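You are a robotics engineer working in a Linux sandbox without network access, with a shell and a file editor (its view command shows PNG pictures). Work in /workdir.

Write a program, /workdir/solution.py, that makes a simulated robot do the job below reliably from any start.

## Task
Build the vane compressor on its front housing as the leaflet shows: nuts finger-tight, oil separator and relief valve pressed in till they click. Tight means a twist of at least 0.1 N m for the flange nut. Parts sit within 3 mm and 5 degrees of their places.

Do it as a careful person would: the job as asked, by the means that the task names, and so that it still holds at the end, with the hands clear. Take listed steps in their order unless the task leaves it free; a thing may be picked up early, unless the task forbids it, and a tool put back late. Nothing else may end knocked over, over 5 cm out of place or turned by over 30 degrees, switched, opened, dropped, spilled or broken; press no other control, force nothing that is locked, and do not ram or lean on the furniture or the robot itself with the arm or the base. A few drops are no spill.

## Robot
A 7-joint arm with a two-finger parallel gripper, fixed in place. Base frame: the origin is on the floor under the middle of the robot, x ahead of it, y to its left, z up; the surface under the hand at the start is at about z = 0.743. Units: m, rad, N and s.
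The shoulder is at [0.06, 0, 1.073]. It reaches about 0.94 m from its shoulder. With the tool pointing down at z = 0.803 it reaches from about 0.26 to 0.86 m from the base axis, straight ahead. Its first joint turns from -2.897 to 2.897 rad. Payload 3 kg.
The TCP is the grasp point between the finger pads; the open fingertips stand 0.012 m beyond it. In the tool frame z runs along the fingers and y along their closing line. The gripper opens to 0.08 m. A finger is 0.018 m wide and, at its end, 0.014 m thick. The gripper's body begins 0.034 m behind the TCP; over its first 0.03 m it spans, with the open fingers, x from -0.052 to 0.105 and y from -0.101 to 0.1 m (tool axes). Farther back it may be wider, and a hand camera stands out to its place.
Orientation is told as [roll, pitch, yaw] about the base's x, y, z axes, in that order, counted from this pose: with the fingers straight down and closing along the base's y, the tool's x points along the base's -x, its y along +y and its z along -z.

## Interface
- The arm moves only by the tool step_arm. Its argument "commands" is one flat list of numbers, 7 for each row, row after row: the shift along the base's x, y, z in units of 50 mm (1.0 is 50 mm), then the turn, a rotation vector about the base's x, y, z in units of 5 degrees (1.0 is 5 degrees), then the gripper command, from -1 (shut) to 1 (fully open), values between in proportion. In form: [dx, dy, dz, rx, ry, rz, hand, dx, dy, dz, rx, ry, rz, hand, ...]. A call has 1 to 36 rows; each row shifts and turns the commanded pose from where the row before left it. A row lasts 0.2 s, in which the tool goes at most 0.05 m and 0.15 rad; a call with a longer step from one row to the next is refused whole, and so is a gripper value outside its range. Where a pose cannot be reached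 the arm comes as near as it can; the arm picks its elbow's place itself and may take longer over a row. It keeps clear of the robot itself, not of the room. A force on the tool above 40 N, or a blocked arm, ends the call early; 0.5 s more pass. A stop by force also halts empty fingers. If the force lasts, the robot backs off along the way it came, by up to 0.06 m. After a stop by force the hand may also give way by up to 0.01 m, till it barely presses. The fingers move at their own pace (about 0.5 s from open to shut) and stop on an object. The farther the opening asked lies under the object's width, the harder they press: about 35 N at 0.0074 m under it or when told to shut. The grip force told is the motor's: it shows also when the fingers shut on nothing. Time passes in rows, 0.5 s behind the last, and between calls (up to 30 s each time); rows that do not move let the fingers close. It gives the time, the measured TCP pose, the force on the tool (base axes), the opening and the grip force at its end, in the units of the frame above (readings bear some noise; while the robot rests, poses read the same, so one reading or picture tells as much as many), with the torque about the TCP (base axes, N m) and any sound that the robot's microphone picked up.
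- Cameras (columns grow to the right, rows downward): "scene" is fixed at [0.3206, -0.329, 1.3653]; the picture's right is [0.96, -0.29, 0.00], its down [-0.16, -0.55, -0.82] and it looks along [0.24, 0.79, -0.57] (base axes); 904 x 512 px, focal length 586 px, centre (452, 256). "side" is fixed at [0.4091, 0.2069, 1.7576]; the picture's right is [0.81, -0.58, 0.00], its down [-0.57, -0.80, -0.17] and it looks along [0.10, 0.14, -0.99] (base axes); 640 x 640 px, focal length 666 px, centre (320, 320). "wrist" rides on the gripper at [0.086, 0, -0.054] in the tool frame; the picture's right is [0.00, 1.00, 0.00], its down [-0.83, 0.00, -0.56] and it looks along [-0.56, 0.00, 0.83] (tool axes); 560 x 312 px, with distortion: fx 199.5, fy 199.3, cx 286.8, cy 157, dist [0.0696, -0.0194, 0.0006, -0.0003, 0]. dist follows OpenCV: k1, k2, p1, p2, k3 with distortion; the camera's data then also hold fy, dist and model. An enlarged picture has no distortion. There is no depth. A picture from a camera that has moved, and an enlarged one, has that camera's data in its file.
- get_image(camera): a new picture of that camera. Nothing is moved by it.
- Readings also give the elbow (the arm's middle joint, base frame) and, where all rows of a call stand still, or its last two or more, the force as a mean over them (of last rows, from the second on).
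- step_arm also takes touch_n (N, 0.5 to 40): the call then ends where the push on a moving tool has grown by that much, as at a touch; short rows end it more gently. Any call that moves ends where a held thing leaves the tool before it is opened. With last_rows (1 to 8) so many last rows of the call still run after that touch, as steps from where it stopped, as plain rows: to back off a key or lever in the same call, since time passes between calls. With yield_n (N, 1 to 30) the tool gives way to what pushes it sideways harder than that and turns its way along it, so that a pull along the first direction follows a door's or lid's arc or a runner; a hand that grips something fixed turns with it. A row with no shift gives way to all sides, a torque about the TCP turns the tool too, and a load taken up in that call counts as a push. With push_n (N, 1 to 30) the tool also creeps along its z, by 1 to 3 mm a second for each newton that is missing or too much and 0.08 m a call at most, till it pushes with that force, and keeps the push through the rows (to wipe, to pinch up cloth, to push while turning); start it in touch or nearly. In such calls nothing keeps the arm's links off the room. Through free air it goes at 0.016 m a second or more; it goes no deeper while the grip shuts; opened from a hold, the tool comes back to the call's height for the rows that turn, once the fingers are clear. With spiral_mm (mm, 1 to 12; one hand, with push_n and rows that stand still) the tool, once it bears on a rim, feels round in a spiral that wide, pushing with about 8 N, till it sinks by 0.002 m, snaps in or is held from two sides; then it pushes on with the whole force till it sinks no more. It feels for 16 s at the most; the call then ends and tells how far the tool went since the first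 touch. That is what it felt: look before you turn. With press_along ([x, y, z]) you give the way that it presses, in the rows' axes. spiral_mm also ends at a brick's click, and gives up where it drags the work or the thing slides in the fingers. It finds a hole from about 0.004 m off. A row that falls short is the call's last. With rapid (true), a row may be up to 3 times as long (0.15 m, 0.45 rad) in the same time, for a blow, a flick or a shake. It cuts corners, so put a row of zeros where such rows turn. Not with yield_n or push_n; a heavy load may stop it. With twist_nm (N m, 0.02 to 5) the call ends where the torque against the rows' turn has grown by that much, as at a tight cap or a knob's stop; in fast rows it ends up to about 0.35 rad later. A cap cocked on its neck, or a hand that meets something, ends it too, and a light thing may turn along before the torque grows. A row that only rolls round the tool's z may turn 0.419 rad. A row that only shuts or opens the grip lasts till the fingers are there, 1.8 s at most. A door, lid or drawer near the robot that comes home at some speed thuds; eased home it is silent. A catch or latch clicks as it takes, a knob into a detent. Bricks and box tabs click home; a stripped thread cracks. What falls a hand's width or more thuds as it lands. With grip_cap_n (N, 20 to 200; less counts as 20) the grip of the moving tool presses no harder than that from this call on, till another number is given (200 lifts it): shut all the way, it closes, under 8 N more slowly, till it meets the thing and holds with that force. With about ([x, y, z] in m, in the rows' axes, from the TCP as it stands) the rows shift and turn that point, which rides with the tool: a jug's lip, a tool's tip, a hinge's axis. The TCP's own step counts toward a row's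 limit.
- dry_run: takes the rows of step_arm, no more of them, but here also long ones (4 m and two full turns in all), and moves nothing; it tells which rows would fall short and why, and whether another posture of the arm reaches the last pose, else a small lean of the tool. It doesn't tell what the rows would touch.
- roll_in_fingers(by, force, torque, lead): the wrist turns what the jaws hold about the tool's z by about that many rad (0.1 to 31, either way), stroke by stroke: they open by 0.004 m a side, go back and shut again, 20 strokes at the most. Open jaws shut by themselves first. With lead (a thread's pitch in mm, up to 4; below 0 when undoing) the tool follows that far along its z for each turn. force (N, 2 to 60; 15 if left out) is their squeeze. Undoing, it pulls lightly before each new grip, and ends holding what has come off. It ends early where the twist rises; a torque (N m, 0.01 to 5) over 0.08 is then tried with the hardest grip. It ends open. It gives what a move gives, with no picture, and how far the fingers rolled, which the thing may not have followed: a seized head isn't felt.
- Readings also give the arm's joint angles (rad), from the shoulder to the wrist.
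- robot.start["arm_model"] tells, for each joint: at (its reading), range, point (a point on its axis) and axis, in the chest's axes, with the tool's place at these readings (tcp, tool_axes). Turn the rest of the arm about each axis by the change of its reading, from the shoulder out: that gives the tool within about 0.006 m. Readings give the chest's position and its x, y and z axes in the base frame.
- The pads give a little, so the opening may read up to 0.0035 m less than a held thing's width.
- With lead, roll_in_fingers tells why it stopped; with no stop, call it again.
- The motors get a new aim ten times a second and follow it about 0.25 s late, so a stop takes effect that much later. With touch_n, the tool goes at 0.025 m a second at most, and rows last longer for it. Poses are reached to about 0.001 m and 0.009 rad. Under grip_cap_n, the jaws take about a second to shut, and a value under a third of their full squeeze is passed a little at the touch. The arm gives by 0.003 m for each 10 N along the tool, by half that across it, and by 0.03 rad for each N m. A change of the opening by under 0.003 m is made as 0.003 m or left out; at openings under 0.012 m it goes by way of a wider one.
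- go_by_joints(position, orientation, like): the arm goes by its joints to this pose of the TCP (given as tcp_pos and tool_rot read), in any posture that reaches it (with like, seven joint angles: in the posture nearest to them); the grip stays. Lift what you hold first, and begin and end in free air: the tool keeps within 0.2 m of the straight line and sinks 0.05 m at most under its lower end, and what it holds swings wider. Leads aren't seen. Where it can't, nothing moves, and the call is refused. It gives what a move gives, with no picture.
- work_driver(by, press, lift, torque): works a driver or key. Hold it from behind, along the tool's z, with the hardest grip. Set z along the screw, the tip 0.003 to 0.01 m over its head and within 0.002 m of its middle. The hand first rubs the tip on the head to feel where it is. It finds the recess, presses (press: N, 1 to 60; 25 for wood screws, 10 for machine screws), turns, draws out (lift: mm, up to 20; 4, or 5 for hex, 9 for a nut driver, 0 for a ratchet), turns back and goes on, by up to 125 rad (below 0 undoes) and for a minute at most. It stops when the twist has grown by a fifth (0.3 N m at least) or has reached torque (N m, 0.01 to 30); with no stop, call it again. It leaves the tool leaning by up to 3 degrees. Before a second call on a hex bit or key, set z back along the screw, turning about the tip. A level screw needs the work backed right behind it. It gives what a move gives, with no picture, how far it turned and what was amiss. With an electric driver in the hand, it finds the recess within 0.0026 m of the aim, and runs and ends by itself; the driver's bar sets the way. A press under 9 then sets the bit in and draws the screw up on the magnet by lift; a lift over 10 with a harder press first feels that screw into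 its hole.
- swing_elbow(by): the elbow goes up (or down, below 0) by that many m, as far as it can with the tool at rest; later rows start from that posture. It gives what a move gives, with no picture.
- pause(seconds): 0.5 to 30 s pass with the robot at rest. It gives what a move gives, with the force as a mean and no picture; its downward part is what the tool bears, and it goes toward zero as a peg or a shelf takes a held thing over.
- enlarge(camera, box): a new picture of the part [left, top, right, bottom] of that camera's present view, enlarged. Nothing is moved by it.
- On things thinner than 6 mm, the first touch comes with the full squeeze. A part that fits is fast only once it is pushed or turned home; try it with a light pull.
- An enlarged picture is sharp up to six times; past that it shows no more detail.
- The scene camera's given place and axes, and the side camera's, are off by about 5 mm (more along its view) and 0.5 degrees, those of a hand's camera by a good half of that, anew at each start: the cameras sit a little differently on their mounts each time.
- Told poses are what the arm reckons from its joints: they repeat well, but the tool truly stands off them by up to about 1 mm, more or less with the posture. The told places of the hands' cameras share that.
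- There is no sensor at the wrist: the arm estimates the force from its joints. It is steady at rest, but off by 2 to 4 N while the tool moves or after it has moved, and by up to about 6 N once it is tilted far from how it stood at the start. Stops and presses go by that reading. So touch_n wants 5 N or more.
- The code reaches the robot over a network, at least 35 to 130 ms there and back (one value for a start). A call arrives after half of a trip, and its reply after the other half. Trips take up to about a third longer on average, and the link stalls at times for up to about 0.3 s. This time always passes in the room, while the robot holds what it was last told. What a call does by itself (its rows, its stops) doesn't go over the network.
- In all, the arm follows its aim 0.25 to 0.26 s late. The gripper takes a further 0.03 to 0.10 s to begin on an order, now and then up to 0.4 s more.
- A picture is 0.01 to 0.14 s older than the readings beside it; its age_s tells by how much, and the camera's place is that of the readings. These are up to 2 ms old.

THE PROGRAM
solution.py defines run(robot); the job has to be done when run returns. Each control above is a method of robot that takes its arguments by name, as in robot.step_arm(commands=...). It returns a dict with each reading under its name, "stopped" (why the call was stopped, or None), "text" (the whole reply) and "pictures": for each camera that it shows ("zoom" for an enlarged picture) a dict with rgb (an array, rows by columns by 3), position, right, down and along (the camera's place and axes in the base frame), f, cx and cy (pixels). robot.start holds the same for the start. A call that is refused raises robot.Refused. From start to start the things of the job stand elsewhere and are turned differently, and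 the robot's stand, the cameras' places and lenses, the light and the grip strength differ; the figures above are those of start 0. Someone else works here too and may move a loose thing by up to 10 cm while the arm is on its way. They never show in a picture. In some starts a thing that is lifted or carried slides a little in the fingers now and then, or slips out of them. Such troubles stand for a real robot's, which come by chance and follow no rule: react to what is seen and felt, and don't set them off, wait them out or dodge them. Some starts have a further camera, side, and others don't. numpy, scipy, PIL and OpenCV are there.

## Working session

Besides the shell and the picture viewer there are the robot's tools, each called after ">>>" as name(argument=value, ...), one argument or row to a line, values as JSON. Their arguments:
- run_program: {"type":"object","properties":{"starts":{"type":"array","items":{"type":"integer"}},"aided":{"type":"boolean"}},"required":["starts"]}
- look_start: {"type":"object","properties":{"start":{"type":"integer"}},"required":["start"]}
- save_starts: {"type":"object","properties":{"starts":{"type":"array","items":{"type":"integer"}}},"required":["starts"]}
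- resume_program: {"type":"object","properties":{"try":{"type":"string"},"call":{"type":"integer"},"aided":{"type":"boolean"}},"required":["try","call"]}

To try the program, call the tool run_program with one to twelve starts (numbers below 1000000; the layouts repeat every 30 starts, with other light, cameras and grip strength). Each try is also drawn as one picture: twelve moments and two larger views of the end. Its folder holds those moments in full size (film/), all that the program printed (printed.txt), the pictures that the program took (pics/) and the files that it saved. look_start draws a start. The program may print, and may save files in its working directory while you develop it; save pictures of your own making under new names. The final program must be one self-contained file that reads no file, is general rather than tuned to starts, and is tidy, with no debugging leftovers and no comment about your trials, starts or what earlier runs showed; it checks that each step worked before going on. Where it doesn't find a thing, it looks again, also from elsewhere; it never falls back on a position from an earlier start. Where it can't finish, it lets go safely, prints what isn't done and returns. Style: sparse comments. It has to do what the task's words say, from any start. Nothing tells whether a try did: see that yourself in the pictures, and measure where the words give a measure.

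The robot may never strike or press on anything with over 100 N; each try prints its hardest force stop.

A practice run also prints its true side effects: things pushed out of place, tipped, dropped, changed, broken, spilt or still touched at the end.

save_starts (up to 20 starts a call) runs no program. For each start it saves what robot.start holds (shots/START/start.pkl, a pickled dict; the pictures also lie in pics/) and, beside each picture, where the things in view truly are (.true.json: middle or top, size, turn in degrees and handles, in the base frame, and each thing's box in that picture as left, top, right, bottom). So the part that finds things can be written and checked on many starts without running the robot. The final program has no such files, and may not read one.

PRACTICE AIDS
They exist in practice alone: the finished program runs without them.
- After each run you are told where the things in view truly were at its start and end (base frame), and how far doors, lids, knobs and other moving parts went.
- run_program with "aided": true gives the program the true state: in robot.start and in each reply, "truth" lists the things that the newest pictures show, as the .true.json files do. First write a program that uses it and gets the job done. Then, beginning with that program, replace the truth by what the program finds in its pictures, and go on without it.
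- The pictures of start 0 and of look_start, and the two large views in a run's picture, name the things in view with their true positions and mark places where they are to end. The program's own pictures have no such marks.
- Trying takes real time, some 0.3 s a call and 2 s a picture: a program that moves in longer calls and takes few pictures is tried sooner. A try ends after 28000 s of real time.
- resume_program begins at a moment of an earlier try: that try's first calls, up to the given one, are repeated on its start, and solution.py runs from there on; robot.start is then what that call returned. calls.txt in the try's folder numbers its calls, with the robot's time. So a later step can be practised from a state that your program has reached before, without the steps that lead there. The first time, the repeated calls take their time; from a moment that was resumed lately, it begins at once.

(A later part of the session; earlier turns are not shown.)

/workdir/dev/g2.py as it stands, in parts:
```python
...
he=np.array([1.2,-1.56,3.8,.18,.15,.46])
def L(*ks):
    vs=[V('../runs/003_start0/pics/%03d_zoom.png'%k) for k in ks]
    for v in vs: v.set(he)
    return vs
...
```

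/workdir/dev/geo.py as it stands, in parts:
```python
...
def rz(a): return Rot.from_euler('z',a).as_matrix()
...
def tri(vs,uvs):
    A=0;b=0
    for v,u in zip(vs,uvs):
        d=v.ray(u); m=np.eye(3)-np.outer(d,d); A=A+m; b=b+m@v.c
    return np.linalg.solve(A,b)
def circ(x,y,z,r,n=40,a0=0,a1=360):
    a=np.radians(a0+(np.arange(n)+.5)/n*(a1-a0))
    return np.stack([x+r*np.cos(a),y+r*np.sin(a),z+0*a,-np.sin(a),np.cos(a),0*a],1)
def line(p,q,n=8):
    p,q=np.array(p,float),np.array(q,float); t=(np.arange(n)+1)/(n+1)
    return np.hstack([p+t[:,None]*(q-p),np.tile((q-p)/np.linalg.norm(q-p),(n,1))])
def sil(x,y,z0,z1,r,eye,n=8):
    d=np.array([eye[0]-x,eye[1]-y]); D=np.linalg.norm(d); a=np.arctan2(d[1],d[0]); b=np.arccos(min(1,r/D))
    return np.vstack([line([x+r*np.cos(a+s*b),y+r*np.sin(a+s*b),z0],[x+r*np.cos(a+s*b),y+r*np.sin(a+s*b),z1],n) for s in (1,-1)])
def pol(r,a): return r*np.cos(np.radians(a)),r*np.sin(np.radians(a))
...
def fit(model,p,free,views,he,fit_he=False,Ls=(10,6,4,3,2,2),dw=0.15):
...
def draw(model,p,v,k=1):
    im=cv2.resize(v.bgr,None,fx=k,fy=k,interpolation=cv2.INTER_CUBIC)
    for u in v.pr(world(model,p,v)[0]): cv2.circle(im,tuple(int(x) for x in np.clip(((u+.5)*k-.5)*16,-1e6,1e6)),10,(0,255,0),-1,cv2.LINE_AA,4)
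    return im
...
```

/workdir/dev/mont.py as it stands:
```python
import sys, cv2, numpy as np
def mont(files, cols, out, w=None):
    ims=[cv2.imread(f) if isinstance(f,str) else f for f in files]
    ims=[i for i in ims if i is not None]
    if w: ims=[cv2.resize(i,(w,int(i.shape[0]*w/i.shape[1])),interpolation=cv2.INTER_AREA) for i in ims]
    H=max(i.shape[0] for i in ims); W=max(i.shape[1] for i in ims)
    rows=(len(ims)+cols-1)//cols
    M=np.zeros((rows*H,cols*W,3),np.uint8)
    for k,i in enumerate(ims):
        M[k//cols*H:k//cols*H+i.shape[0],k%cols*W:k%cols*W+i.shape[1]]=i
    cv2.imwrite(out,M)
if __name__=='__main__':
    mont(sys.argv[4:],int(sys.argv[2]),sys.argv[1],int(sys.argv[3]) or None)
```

View /tmp/a.png

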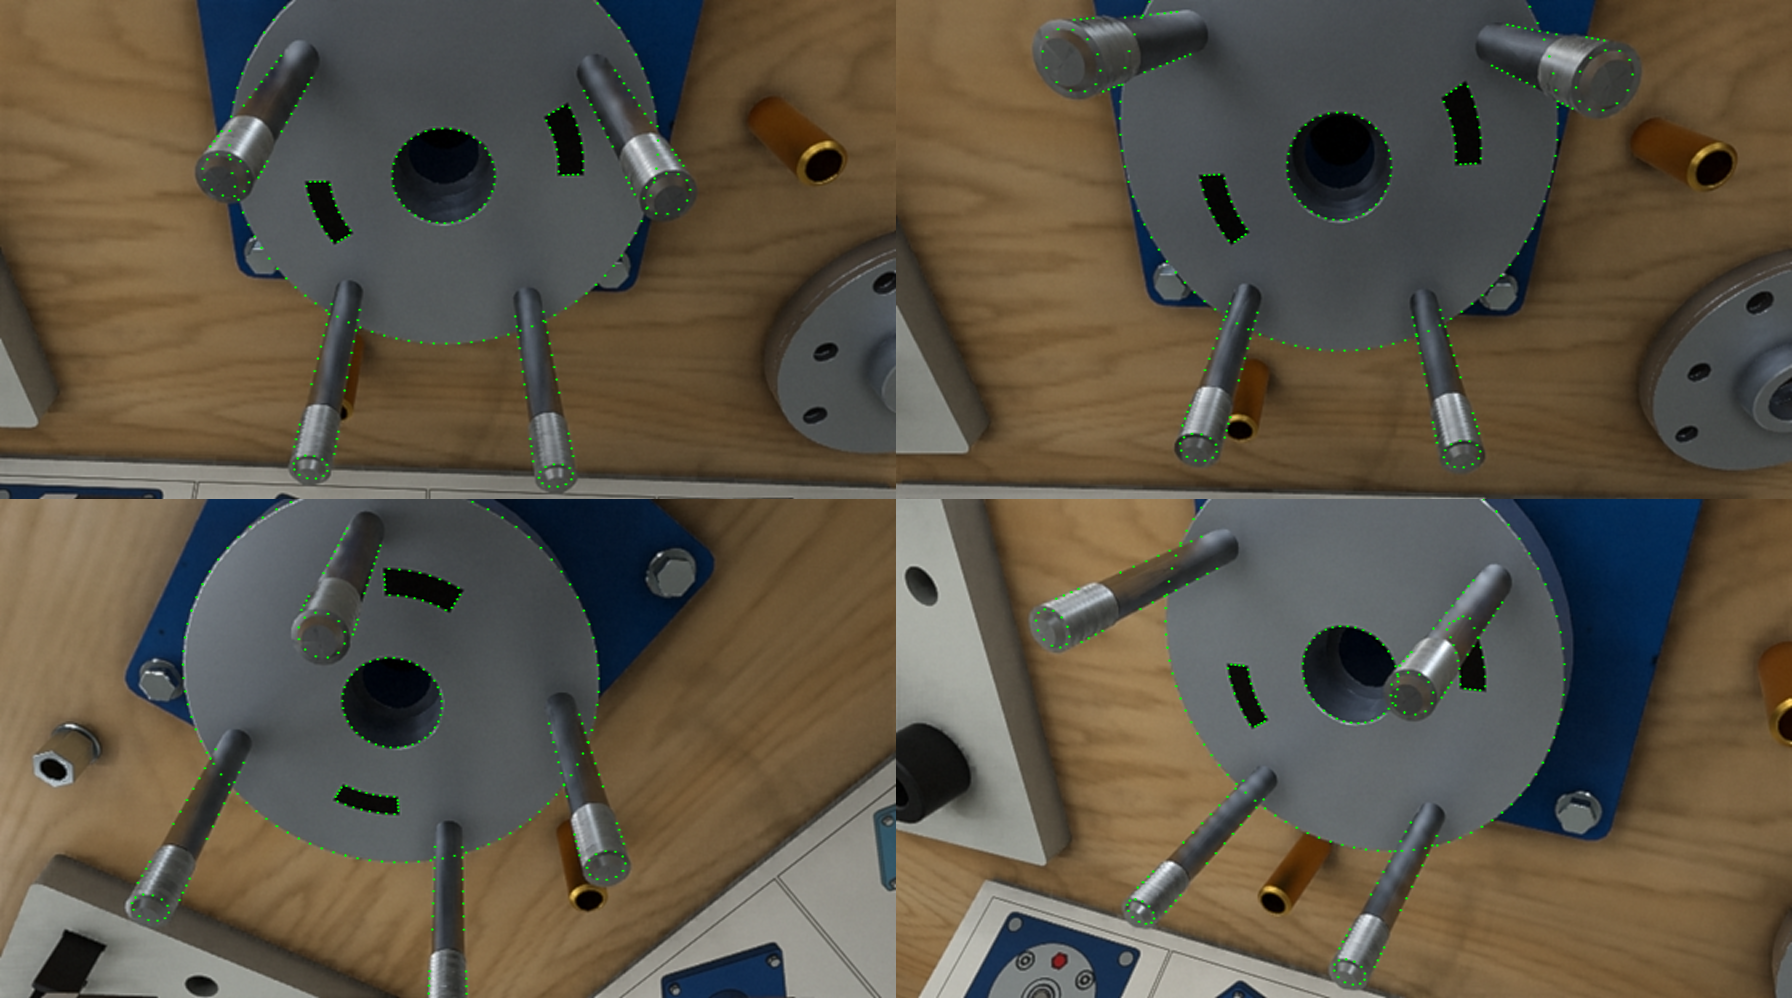

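View /tmp/b.png

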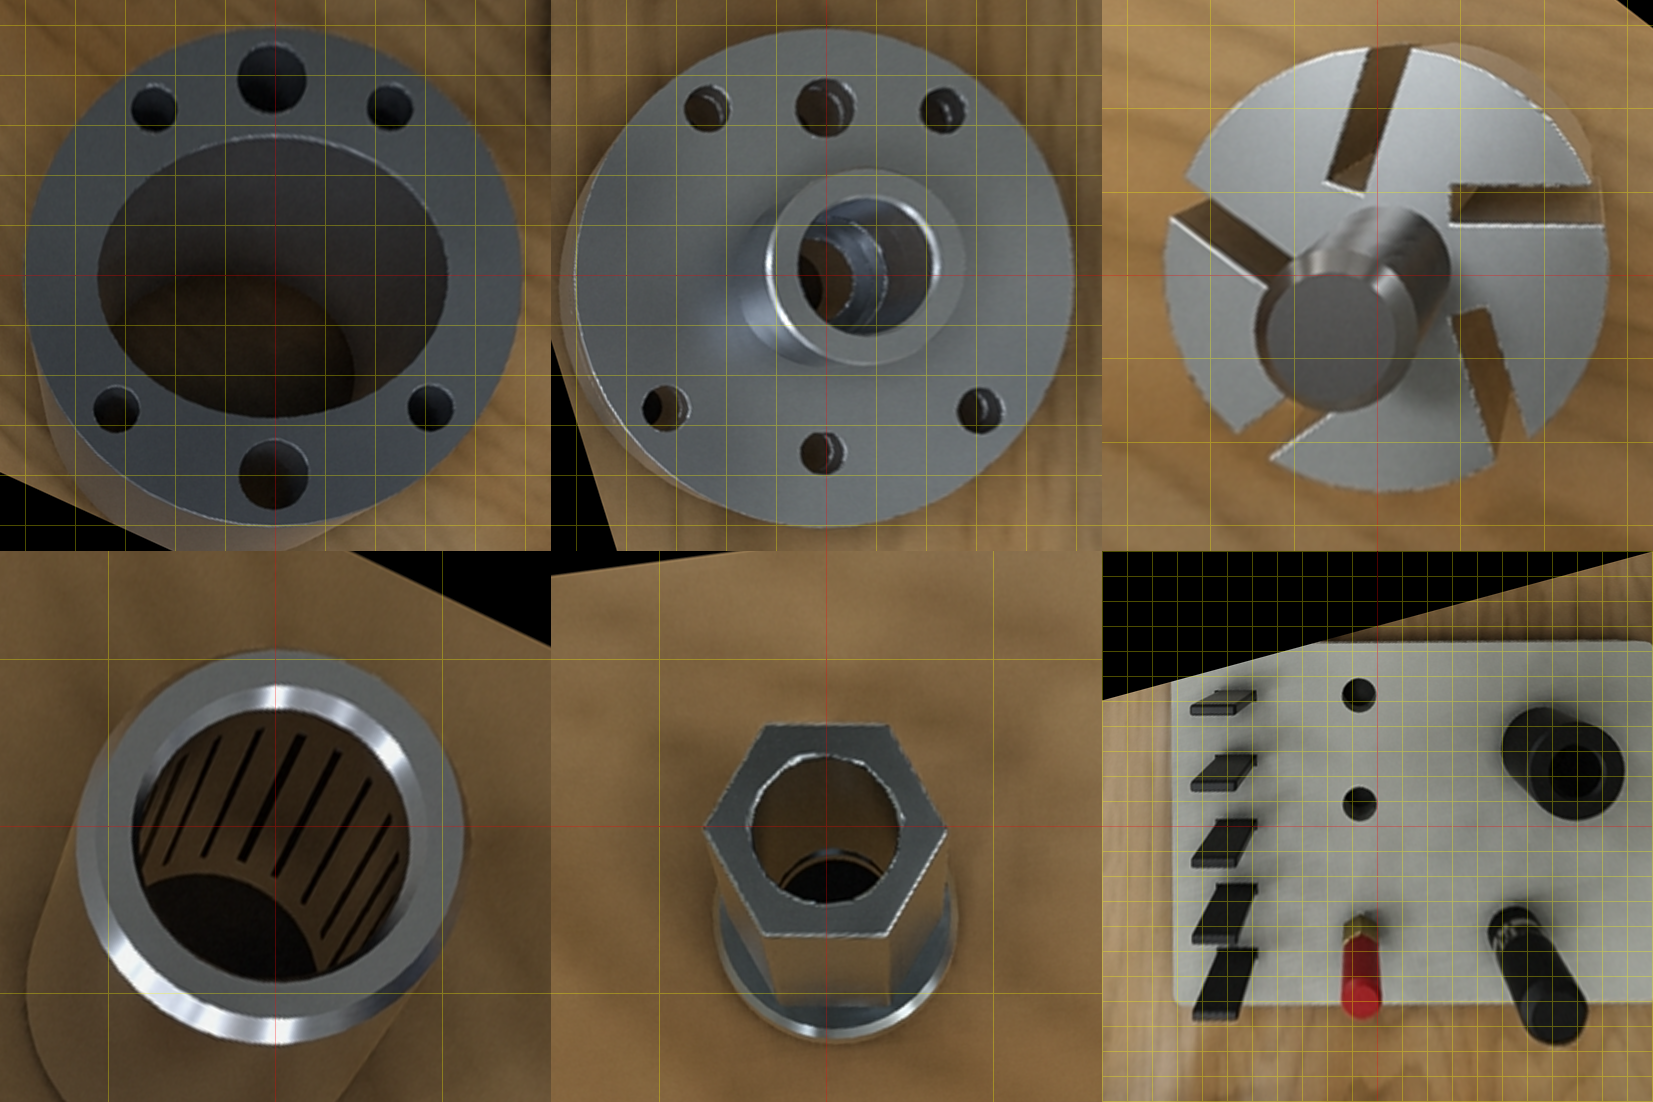

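```bash
cd /workdir/dev; export OMP_NUM_THREADS=1 OPENBLAS_NUM_THREADS=1; cat > g3.py <<'E'
from g2 import *
he[:]=[1.1,-1.41,3.76,.12,.08,.49]
out=[]
def go(m,p,vs,fixed=(),Ls=(6,4,3,2,2),show=(1,)):
    p,h,D=fit(m,p,[k for k in p if k not in fixed],vs,he,False,Ls=Ls,dw=0.05)
    for k in show: out.append(draw(m,p,vs[k],1))
    return p
S=(55,125,220,320)
def m(p,e):
    a=np.linspace(0,2*np.pi,60,endpoint=False)
    el=np.stack([p['a']*np.cos(a),p['b']*np.sin(a),0*a,-p['a']*np.sin(a),p['b']*np.cos(a),0*a],1); el[:,3:]/=30
    return np.vstack([circ(0,0,0,p['R'],90),el]+[circ(*pol(41,s),0,p['rh'],16) for s in S]+[circ(0,s*p['ys'],0,p['rs'],20) for s in (1,-1)])
go(m,dict(X=389.5,Y=523.7,Z=783,yaw=-12,R=50,a=35,b=28,rh=4.6,ys=39.5,rs=6.8),L(17,21,23,26))
def m(p,e):
    return np.vstack([circ(0,0,0,p['R'],90)]+[circ(*pol(41,s),0,p['rh'],16) for s in S]+[circ(0,p['y1'],0,p['r1'],20),circ(0,p['y2'],0,p['r2'],20),circ(0,0,p['h'],p['rb'],40),circ(0,0,p['h2'],p['ri'],40)])
go(m,dict(X=542.7,Y=583.6,Z=757,yaw=30,R=50,rh=4.6,y1=34,r1=6,y2=-35,r2=4.3,h=12,rb=17.5,h2=11,ri=12.2),L(31,34,36,39))
def m(p,e):
    o=[circ(0,0,0,p['R'],90),circ(0,0,p['h'],p['rt'],20),sil(0,0,3,18,p['rs'],e)]
    for k in range(5):
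        R=rz(k*np.pi*.4)
        for y in (p['y0'],p['y1']): o+=[line(R@[p['x0'],y,0],R@[np.sqrt(27.5**2-y*y),y,0])]
        o+=[line(R@[p['x0'],p['y0'],0],R@[p['x0'],p['y1'],0],3)]
    return np.vstack(o)
go(m,dict(X=494.7,Y=78,Z=826.5,yaw=137,R=27.5,h=20,rt=6.5,rs=8,y0=5.5,y1=10.5,x0=8),L(70,73,76,78))
def m(p,e): return np.vstack([circ(0,0,0,p['r1'],60),circ(0,0,0,p['r2'],60),circ(0,0,p['z0'],p['r0'],60),circ(0,0,p['z3'],p['r3'],60)])
go(m,dict(X=283.3,Y=574,Z=759,yaw=0,r0=8.2,r1=9.2,r2=10.9,r3=11.9,z0=-1,z3=-1),L(44,47,49,52),('yaw',),Ls=(4,3,2,2))
def m(p,e):
    a=np.degrees(np.arctan2(e[1],e[0]))
    return np.vstack([circ(0,0,0,p['r'],40),circ(0,0,p['zf'],p['rf'],20,a-80,a+80)]+[line([*pol(p['R'],60*k),0],[*pol(p['R'],60*k+60),0]) for k in range(6)])
go(m,dict(X=414.7,Y=364.8,Z=761,yaw=-56,r=4.5,R=7.3,zf=-16,rf=8.4),L(57,60,62,65),Ls=(4,3,2,2))
vs=L(97,100,102,105)
C=np.array([.71,.203,.743]); R=rz(np.radians(34))
def T(ix,uv): print(((tri([vs[i] for i in ix],uv)-C)@R*1e3).round(1))
T((0,1,2,3),[(281.5,56.5),(281,116),(252,129),(309,132.5)])
T((0,1,2,3),[(357.5,28),(353.5,93.5),(268,55),(356,171)])
print('valve top');T((0,1,2,3),[(188,97),(193,162),(233,220),(235,93)])
print('sep top');T((0,1,2,3),[(235,194),(235,241),(325,243),(171,177)])
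print('holder top');T((0,1,2,3),[(351,171),(347,222),(390,141),(262,240)])
print('corners');T((0,1,2,3),[(238,232),(233,266),(374,250),(111,185)]);T((0,1,2,3),[(407,190),(404,229),(485,76),(270,272)])
mont(out,3,'/tmp/a.png')
E
time python3 g3.py
```

```text
rms 0.372 {'X': 389.56, 'Y': 523.88, 'Z': 782.9, 'yaw': -11.71, 'R': 49.8, 'a': 34.97, 'b': 28.05, 'rh': 4.48, 'ys': 39.61, 'rs': 6.85} he [ 1.1  -1.41  3.76  0.12  0.08  0.49] dw [0.09 0.08 0.04]
rms 0.236 {'X': 542.91, 'Y': 583.48, 'Z': 756.85, 'yaw': 29.59, 'R': 49.99, 'rh': 4.48, 'y1': 34.05, 'r1': 5.79, 'y2': -35.07, 'r2': 4.26, 'h': 11.45, 'rb': 17.97, 'h2': 11.39, 'ri': 12.28} he [ 1.1  -1.41  3.76  0.12  0.08  0.49] dw [0.02 0.04 0.01]
rms 0.282 {'X': 494.52, 'Y': 78.28, 'Z': 820.4, 'yaw': 136.54, 'R': 27.32, 'h': 26.74, 'rt': 6.2, 'rs': 7.9, 'y0': 5.78, 'y1': 10.34, 'x0': 8.04} he [ 1.1  -1.41  3.76  0.12  0.08  0.49] dw [0.04 0.02 0.01]
rms 0.308 {'X': 283.47, 'Y': 574.06, 'Z': 758.45, 'r0': 8.24, 'r1': 8.93, 'r2': 11.12, 'r3': 12.04, 'z0': -0.89, 'z3': -1.04} he [ 1.1  -1.41  3.76  0.12  0.08  0.49] dw [0.03 0.12 0.04]
rms 0.316 {'X': 414.87, 'Y': 365.09, 'Z': 760.71, 'yaw': -56.35, 'r': 4.39, 'R': 7.42, 'zf': -15.67, 'rf': 8.58} he [ 1.1  -1.41  3.76  0.12  0.08  0.49] dw [0.03 0.06 0.04]
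[-7.2  8.3 18.4]
[-7.6 52.4 18.5]
valve top
[ -6.8 -43.4  46.5]
sep top
[ 55.7 -44.   49.3]
holder top
[67.6 31.5 41.3]
corners
[114.1 -72.3  18.2]
[111.6  73.9  19.7]
real	0m5.882s
user	0m5.781s
sys	0m0.067s
```

View /tmp/a.png

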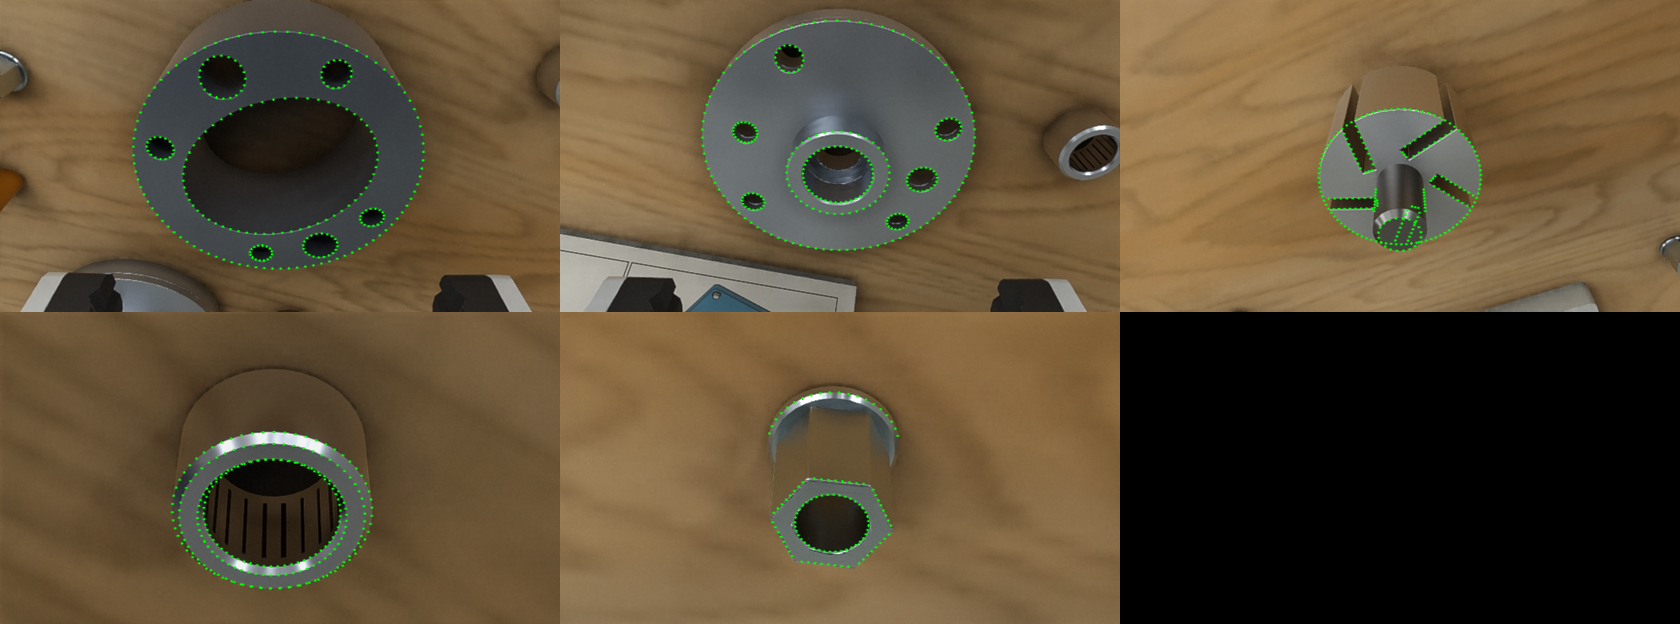

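```bash
cd /workdir
cd dev; cat > x1.py <<'E'
import numpy as np, pickle
from scipy.spatial.transform import Rotation as Rot
np.set_printoptions(suppress=True,linewidth=200)
R0=np.diag([-1.,1,-1])
def rz(a): return Rot.from_euler('z',a).as_matrix()
def tool(deg): return rz(np.radians(deg))@R0
class Arm:
    def __init__(s,robot):
        s.robot=robot; s.r=robot.start; s.gap=0 if s.r['grasp_force']>5 else s.r['finger_gap']*1e3; s.sync()
    def sync(s): s.cp,s.cR=s.p,s.R
    @property
    def p(s): return np.array(s.r['tcp_pos'])*1e3
    @property
    def R(s): return Rot.from_euler('xyz',s.r['tool_rot']).as_matrix()@R0
    def log(s,tag,p=None,R=None):
        r=s.r; std={'stopped','text','t','tcp_pos','tool_rot','ft_force','moment','finger_gap','grasp_force','joint angles','elbow','chest position','chest axes','pictures','truth','mean force',"joints allow a turn about the tool's z of"}
        print(f"#{s.robot._n} {tag} t={r['t']} z={s.p[2]-T:.1f}",'' if p is None else f"err {np.round(s.p-p,1)} {np.round(Rot.from_matrix(s.R@R.T).as_rotvec(),3)}",'F',r['ft_force'],r['moment'],'gap',r['finger_gap'],r['grasp_force'],r['stopped'] or '',{k:v for k,v in r.items() if k not in std} or '')
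    def go(s,p,R=None,gap=None,v=40,w=0.13,still=0,tag='',**k):
        if gap is not None: s.gap=gap
        hand=s.gap/40-1
        R=s.cR if R is None else R; p=np.array(p,float)
        d=p-s.cp; rv=Rot.from_matrix(R@s.cR.T).as_rotvec()
        n=int(max(1,np.ceil(np.linalg.norm(d)/v),np.ceil(np.linalg.norm(rv)/w)))
        rows=[list(d/n/50)+list(np.degrees(rv)/n/5)+[hand]]*n+[[0]*6+[hand]]*still
        while rows:
            s.r=s.robot.step_arm(commands=[float(x) for r in rows[:36] for x in r],**k); rows=rows[36:]
            if s.r['stopped']: break
        s.cp,s.cR=p,R
        s.log(tag+str(k or ''),p,R)
        if s.r['stopped'] or 'push_n' in k or 'yield_n' in k: s.sync()
        return s.r
    def dz(s,d,**k): return s.go(s.cp+[0,0,d],**k)
    def toz(s,z,**k): return s.go([*s.cp[:2],T+z],**k)
    def grip(s,g,**k): return s.go(s.cp,gap=g,tag='grip',**k)
    def fine(s,p,R=None,tol=0.6):
        R=s.cR if R is None else R
        s.go(p,R)
        for i in range(5):
            e=p-s.p; rv=Rot.from_matrix(R@s.R.T).as_rotvec()
            if np.linalg.norm(e[:2])<tol and abs(e[2])<1 and np.linalg.norm(rv)<0.009: break
            s.cp=s.cp-e*0.7
            if np.linalg.norm(rv)>=0.009: s.cR=Rot.from_rotvec(-rv*.8).as_matrix()@s.cR
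            s.go(p,R,tag='fine')
    def zoom(s,P,rad,tag=''):
        c=s.p+s.R@np.array([85,0,-55]); a=s.R@np.array([-0.562,0,0.827]); r=s.R@np.array([0,1,0.]); d=s.R@np.array([-0.827,0,-0.562])
        q=np.array(P)-c; z=q@a; x,y=q@r/z,q@d/z; r2=x*x+y*y; k=1+0.0696*r2-0.0194*r2*r2
        u,v=286.8+199.5*x*k,157+199.3*y*k; h=max(26,rad/z*199.5); w=h*560/312
        box=[int(max(0,u-w)),int(max(0,v-h)),int(min(560,u+w)),int(min(312,v+h))]
        return s.robot.enlarge(camera='wrist',box=box)
    def scene(s,P,rad):
        q=np.array(P)-[320.6,-329,1365.3]; z=q@[0.236,0.7858,-0.5717]; u=452+586.5*(q@[0.9577,-0.2877,0])/z; v=256+586.5*(q@[-0.1645,-0.5475,-0.8205])/z; h=max(43,586.5*rad/z); w=h*1.76
        return s.robot.enlarge(camera='scene',box=[int(u-w),int(v-h),int(u+w),int(v+h)])
T=743.
H=np.array([565.63,385.75,T+62]); HY=-57.62
def hp(x,y,z): return H+rz(np.radians(HY))@[x,y,z]
E
cd ..; cat dev/x1.py > solution.py; cat >> solution.py <<'E'
def run(robot):
    a=Arm(robot)
    B=np.array([283.47,574.06,T])
    a.go(B+[-30,-40,150],tool(100),gap=0)
    a.toz(25); a.toz(0,touch_n=5,v=2); a.toz(60)
    a.go(B+[0,0,60],tool(150),gap=34)
    a.fine(B+[0,0,20])
    a.grip(0); a.zoom(a.p-[0,0,8],22)
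    a.toz(170)
    a.go(hp(0,0,108),tool(HY+90))
    a.fine(hp(0,0,32)); a.zoom(a.p-[0,0,15],28)
    a.go(hp(0,0,12),touch_n=6,v=2); a.zoom(a.p-[0,0,10],28); a.scene(H+[0,0,30],70)
    a.grip(30); a.zoom(a.p-[0,0,10],28)
    a.toz(140); a.zoom(H,25)
    a.toz(180)
    C=np.array([389.56,523.88,T]); cy=-11.71
    g=rz(np.radians(cy))@[42.5,0,0]
    a.go(C+g+[0,0,180],tool(cy+90),gap=34)
    a.toz(60); a.fine(C+g+[0,0,32])
    a.grip(0,still=2); a.zoom(C+[0,0,40],60)
    a.toz(60,v=10); a.toz(190); a.zoom(a.p-g+[0,0,8],60)
    a.go(hp(42.5,0,128),tool(HY+90),v=20)
    a.fine(hp(42.5,0,61+32+6)); a.zoom(hp(0,0,100),70); a.scene(H+[0,0,70],70)
E
```

```text
(no output)
```

>>> run_program(
  starts=[0],
  aided=true,
)

```text
start 0: the program ran to its end; ended at 46 s after 41 calls; force stops 0; side effects: vc cylinder is still touched; picture: runs/005_start0/film.png
truly, at the start (base frame, m): needle bearing middle [0.472, 0.645, 0.751], turned -123.0 degrees; needle bearing middle [0.283, 0.574, 0.751], turned 128.0 degrees; oval cylinder middle [0.39, 0.524, 0.763], turned -12.0 degrees; slotted rotor middle [0.495, 0.078, 0.795], turned 137.0 degrees; vane middle [0.633, 0.214, 0.768], turned 34.0 degrees; vane middle [0.648, 0.192, 0.768], turned 34.0 degrees; vane middle [0.663, 0.171, 0.768], turned 34.0 degrees; vane middle [0.678, 0.15, 0.768], turned 34.0 degrees; vane middle [0.692, 0.128, 0.768], turned 34.0 degrees; valve sleeve middle [0.668, 0.41, 0.763], turned -136.0 degrees; valve sleeve middle [0.513, 0.473, 0.763], turned -20.0 degrees; end plate middle [0.543, 0.584, 0.756], turned 30.0 degrees; flange nut middle [0.464, 0.441, 0.752], turned -71.0 degrees; flange nut middle [0.459, 0.258, 0.752], turned -54.0 degrees; flange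 nut middle [0.415, 0.365, 0.752], turned -56.0 degrees; flange nut middle [0.563, 0.258, 0.752], turned 143.0 degrees
truly, at the end (base frame, m): needle bearing middle [0.472, 0.645, 0.751], turned -123.0 degrees; needle bearing middle [0.297, 0.646, 0.751], turned -165.0 degrees; oval cylinder middle [0.566, 0.385, 0.885], turned -58.0 degrees; slotted rotor middle [0.495, 0.078, 0.795], turned 137.0 degrees; vane middle [0.633, 0.214, 0.768], turned 34.0 degrees; vane middle [0.648, 0.192, 0.768], turned 34.0 degrees; vane middle [0.663, 0.171, 0.768], turned 34.0 degrees; vane middle [0.678, 0.15, 0.768], turned 34.0 degrees; vane middle [0.692, 0.128, 0.768], turned 34.0 degrees; valve sleeve middle [0.668, 0.41, 0.763], turned -136.0 degrees; valve sleeve middle [0.513, 0.473, 0.763], turned -20.0 degrees; end plate middle [0.543, 0.584, 0.756], turned 30.0 degrees; flange nut middle [0.464, 0.441, 0.752], turned -71.0 degrees; flange nut middle [0.459, 0.258, 0.752], turned -54.0 degrees; flange nut middle [0.415, 0.365, 0.752], turned -56.0 degrees; flange nut middle [0.563, 0.258, 0.752], turned 143.0 degrees
, -1.4] [0.26, -0.07, -0.06] gap 0.0 27.0  
#16  t=22.1 z=95.0 err [-0.3  0.   1. ] [0.002 0.001 0.001] F [0.6, 0.5, -1.5] [0.07, 0.02, -0.02] gap 0.0 27.4  
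#17 fine t=23.0 z=93.1 err [-0.6 -0.3 -0.9] [0.001 0.003 0.001] F [0.4, -0.3, -1.7] [0.11, -0.04, 0.08] gap 0.0 27.3  
#18 fine t=23.8 z=93.3 err [ 0.3 -0.6 -0.7] [0.001 0.003 0.001] F [-0.1, -0.6, -1.7] [0.17, -0.08, 0.0] gap 0.0 27.3  
#19 fine t=24.6 z=94.5 err [-0.7 -0.1  0.5] [0.001 0.003 0.001] F [0.9, -0.2, -2.6] [0.11, -0.05, -0.1] gap 0.0 26.7  
#20 fine t=25.5 z=94.3 err [ 0.5 -0.6  0.3] [0.001 0.003 0.001] F [0.4, -0.1, -2.7] [0.1, -0.06, -0.1] gap 0.0 27.2  
#21 fine t=26.3 z=93.2 err [ 0.6  0.4 -0.8] [0.001 0.003 0.001] F [0.0, -0.1, -2.2] [0.08, -0.21, -0.02] gap 0.0 27.1  
#23 {'touch_n': 6} t=29.4 z=74.4 err [0.2 0.8 0.4] [0.001 0.003 0.001] F [0.7, -0.2, -0.9] [0.03, -0.23, 0.08] gap 0.0 27.1 stopped in row 10: the force on the tool changed by as much as was asked; the commanded pose now lies on the row's line, as far along as the tool got {'stopped in row 10': "the force on the tool changed by as much as was asked; the commanded pose now lies on the row's line, as far along as the tool got"}
#26 grip t=30.7 z=74.4 err [0. 0. 0.] [0. 0. 0.] F [0.5, 0.2, -1.2] [0.02, -0.24, 0.07] gap 0.0299 0.1  
#28  t=31.9 z=139.4 err [-0.3 -0.4 -0.6] [0. 0. 0.] F [0.2, -0.4, -2.1] [-0.04, -0.25, 0.05] gap 0.0299 0.0  
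#30  t=32.9 z=180.3 err [ 0.  -0.4  0.3] [ 0.001 -0.002  0.   ] F [0.5, 0.2, -2.1] [-0.04, -0.13, -0.21] gap 0.0299 0.1  
#31  t=34.9 z=179.5 err [-0.3 -0.2 -0.5] [-0.006 -0.004 -0.   ] F [1.5, 1.0, -1.8] [-0.18, 0.18, -0.12] gap 0.0341 0.0  
#32  t=36.2 z=59.9 err [-0.2  0.4 -0.1] [-0.004 -0.002 -0.003] F [1.5, -1.3, -2.5] [0.12, -0.22, -0.12] gap 0.0341 0.0  
#33  t=37.0 z=31.9 err [ 0.1  0.1 -0.1] [-0.005 -0.003 -0.001] F [0.7, 0.5, -2.2] [-0.12, -0.19, -0.02] gap 0.0341 0.1  
#34 grip t=38.4 z=31.8 err [-0.2 -0.2 -0.2] [-0.004  0.001 -0.001] F [1.8, 0.2, -2.8] [-0.17, -0.05, -0.06] gap 0.0169 34.8  
#36  t=39.9 z=59.5 err [ 0.1 -0.4 -0.5] [-0.002 -0.003 -0.001] F [1.1, 1.4, -6.4] [-0.51, -0.15, -0.04] gap 0.0169 35.5  
#37  t=41.4 z=189.1 err [ 0.  -0.7 -0.9] [-0.003 -0.001 -0.001] F [2.1, 0.4, -8.0] [-0.08, -0.14, -0.11] gap 0.0169 34.4  
#39  t=44.6 z=189.3 err [ 0.1 -0.4 -0.7] [-0.003  0.001  0.004] F [-0.3, 0.3, -7.8] [-0.29, -0.27, -0.11] gap 0.0169 34.7  
#40  t=45.4 z=160.9 err [ 0.3  0.2 -0.1] [-0.001  0.002  0.004] F [-0.8, 1.3, -4.0] [0.0, -0.15, -0.17] gap 0.0169 35.0
```

```bash
cd /workdir; head -16 runs/005_start0/printed.txt | cut -c1-250; cd runs/005_start0/pics; python3 ../../../dev/mont.py /tmp/a.png 3 560 $(ls *.png | tail -n +4)
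```

```text
#2  t=3.6 z=149.4 err [ 0.3 -0.3 -0.6] [ 0.002 -0.002 -0.   ] F [-0.1, 1.7, -2.2] [-0.16, -0.25, 0.01] gap 0.0 27.4  
#3  t=5.0 z=24.4 err [ 0.1 -0.7 -0.6] [ 0.002 -0.002 -0.001] F [1.6, 0.7, -0.9] [-0.08, 0.08, -0.07] gap 0.0 27.0  
#4 {'touch_n': 5} t=7.4 z=12.7 err [ 0.8 -0.8 12.7] [ 0.002 -0.002 -0.001] F [0.8, -1.2, -2.2] [0.19, -0.04, -0.04] gap 0.0 27.9 stopped in row 9: the force on the tool changed by as much as was asked; the commanded pose now lies on the row's line, a
#5  t=8.5 z=59.7 err [-0.2 -0.4 -0.3] [ 0.002  0.    -0.   ] F [2.2, -2.2, -1.1] [0.1, 0.14, -0.04] gap 0.0 26.8  
#6  t=10.5 z=58.8 err [ 0.  -0.6 -1.2] [-0.005 -0.003  0.002] F [1.2, -0.2, -2.0] [-0.05, -0.12, 0.09] gap 0.0341 0.2  
#7  t=11.3 z=20.0 err [-0.4  0.7  0. ] [-0.004 -0.001 -0.002] F [0.6, -0.4, -3.1] [0.04, 0.04, 0.02] gap 0.0341 0.1  
#8 fine t=12.2 z=19.7 err [ 0.2 -1.  -0.3] [-0.004 -0.001 -0.002] F [0.4, -0.6, -3.1] [-0.03, 0.01, -0.05] gap 0.0341 0.0  
#9 fine t=13.0 z=19.6 err [-0.6  0.3 -0.4] [-0.004 -0.001 -0.002] F [0.2, -0.8, -2.6] [0.01, -0.1, -0.02] gap 0.0341 0.0  
#10 fine t=13.9 z=19.7 err [ 0.6  0.1 -0.3] [-0.004 -0.001 -0.002] F [0.5, -0.6, -2.7] [-0.01, -0.09, -0.03] gap 0.0341 0.0  
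#11 fine t=14.7 z=19.7 err [ 0.5  0.1 -0.3] [-0.004 -0.001 -0.002] F [0.5, -0.5, -2.8] [-0.02, -0.11, -0.04] gap 0.0341 0.1  
#12 grip t=15.8 z=20.1 err [0.5 0.1 0.1] [-0.004 -0.001 -0.002] F [0.7, -1.0, -2.5] [0.03, -0.09, 0.01] gap 0.0229 34.8  
#14  t=17.3 z=163.7 err [ 0.1 -0.3 -6.3] [-0.004 -0.001 -0.002] F [-0.1, -0.5, -1.6] [0.22, -0.03, -0.04] gap 0.0 27.4 stopped in row 4: the held thing left the tool; the commanded pose is now the measured one {'stopped in row 4': 'the held thing lef
#15  t=21.1 z=170.4 err [-0.3 -1.1  0.4] [ 0.002  0.004 -0.003] F [1.5, -0.6, -1.4] [0.26, -0.07, -0.06] gap 0.0 27.0  
#16  t=22.1 z=95.0 err [-0.3  0.   1. ] [0.002 0.001 0.001] F [0.6, 0.5, -1.5] [0.07, 0.02, -0.02] gap 0.0 27.4  
#17 fine t=23.0 z=93.1 err [-0.6 -0.3 -0.9] [0.001 0.003 0.001] F [0.4, -0.3, -1.7] [0.11, -0.04, 0.08] gap 0.0 27.3  
#18 fine t=23.8 z=93.3 err [ 0.3 -0.6 -0.7] [0.001 0.003 0.001] F [-0.1, -0.6, -1.7] [0.17, -0.08, 0.0] gap 0.0 27.3  
```

View /tmp/a.png

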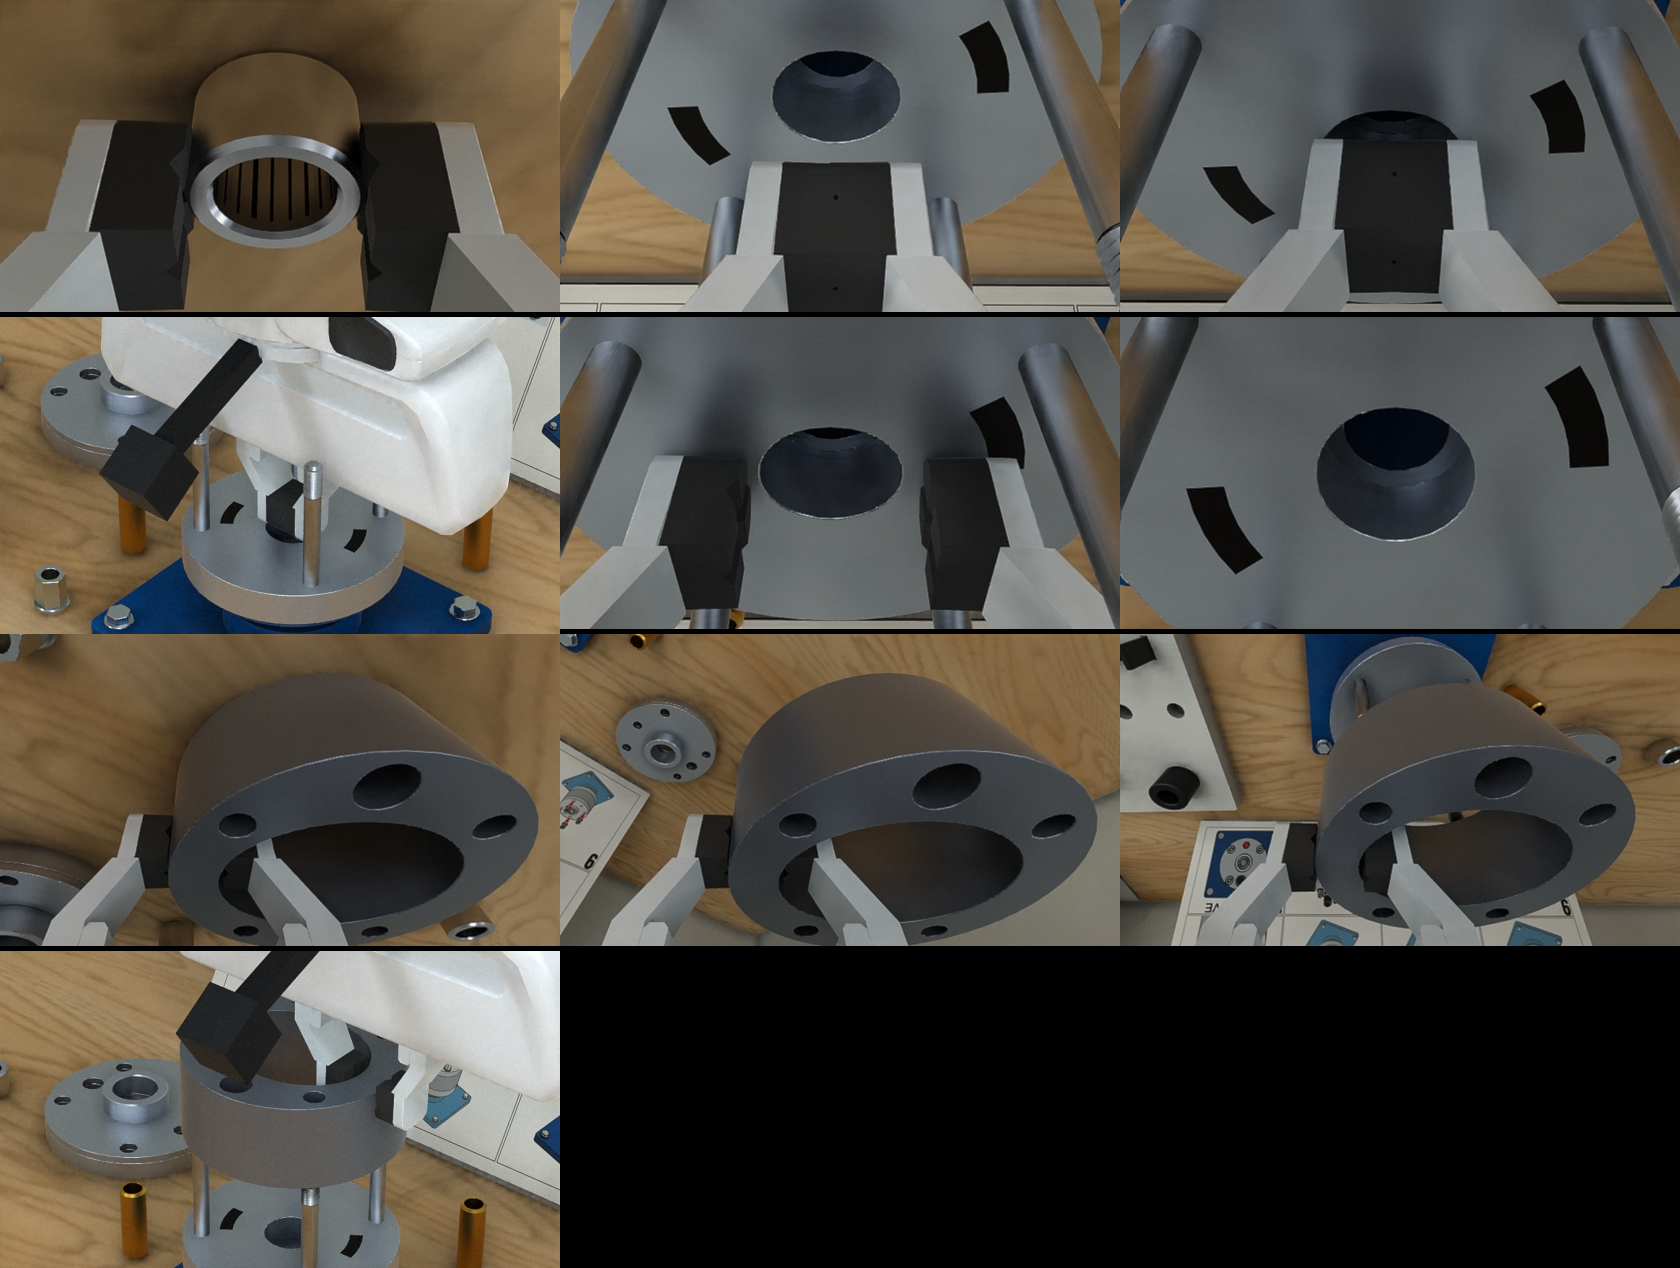

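```bash
cd /workdir; sed -i "s/r\['stopped'\] or '',{k:v for k,v in r.items() if k not in std} or ''/{k:v for k,v in r.items() if k not in std} or ''/" dev/x1.py; cat dev/x1.py > solution.py; cat >> solution.py <<'E'
def run(robot):
    a=Arm(robot)
    def truth(n):
        r=robot.get_image(camera='wrist'); return [t for t in r['truth'] if t['name']==n]
    B=np.array([283.47,574.06,T])
    a.go(B+[-30,-40,150],tool(100),gap=34)
    for i,(z,v) in enumerate([(20,10),(20,40),(20,40),(16,40),(22,40),(20,40),(20,40),(20,40)]):
        a.go(B+[0,0,70],tool(150),gap=34)
        t=min(truth('needle bearing'),key=lambda t:np.linalg.norm(np.array(t['centre'])*1e3-B)); print(t)
        B[:2]=np.array(t['centre'][:2])*1e3
        a.go(B+[0,0,40]); a.go(B+[0,0,z])
        a.grip(0)
        if a.toz(170,v=v)['stopped']: continue
        a.zoom(a.p-[0,0,8],22)
        if a.go(B+[50,-200,170],v=v)['stopped']: continue
        if a.go(B+[0,0,170],v=v)['stopped']: continue
        a.zoom(a.p-[0,0,8],22)
        a.toz(z+1); a.grip(34)
E
```

```text
(no output)
```

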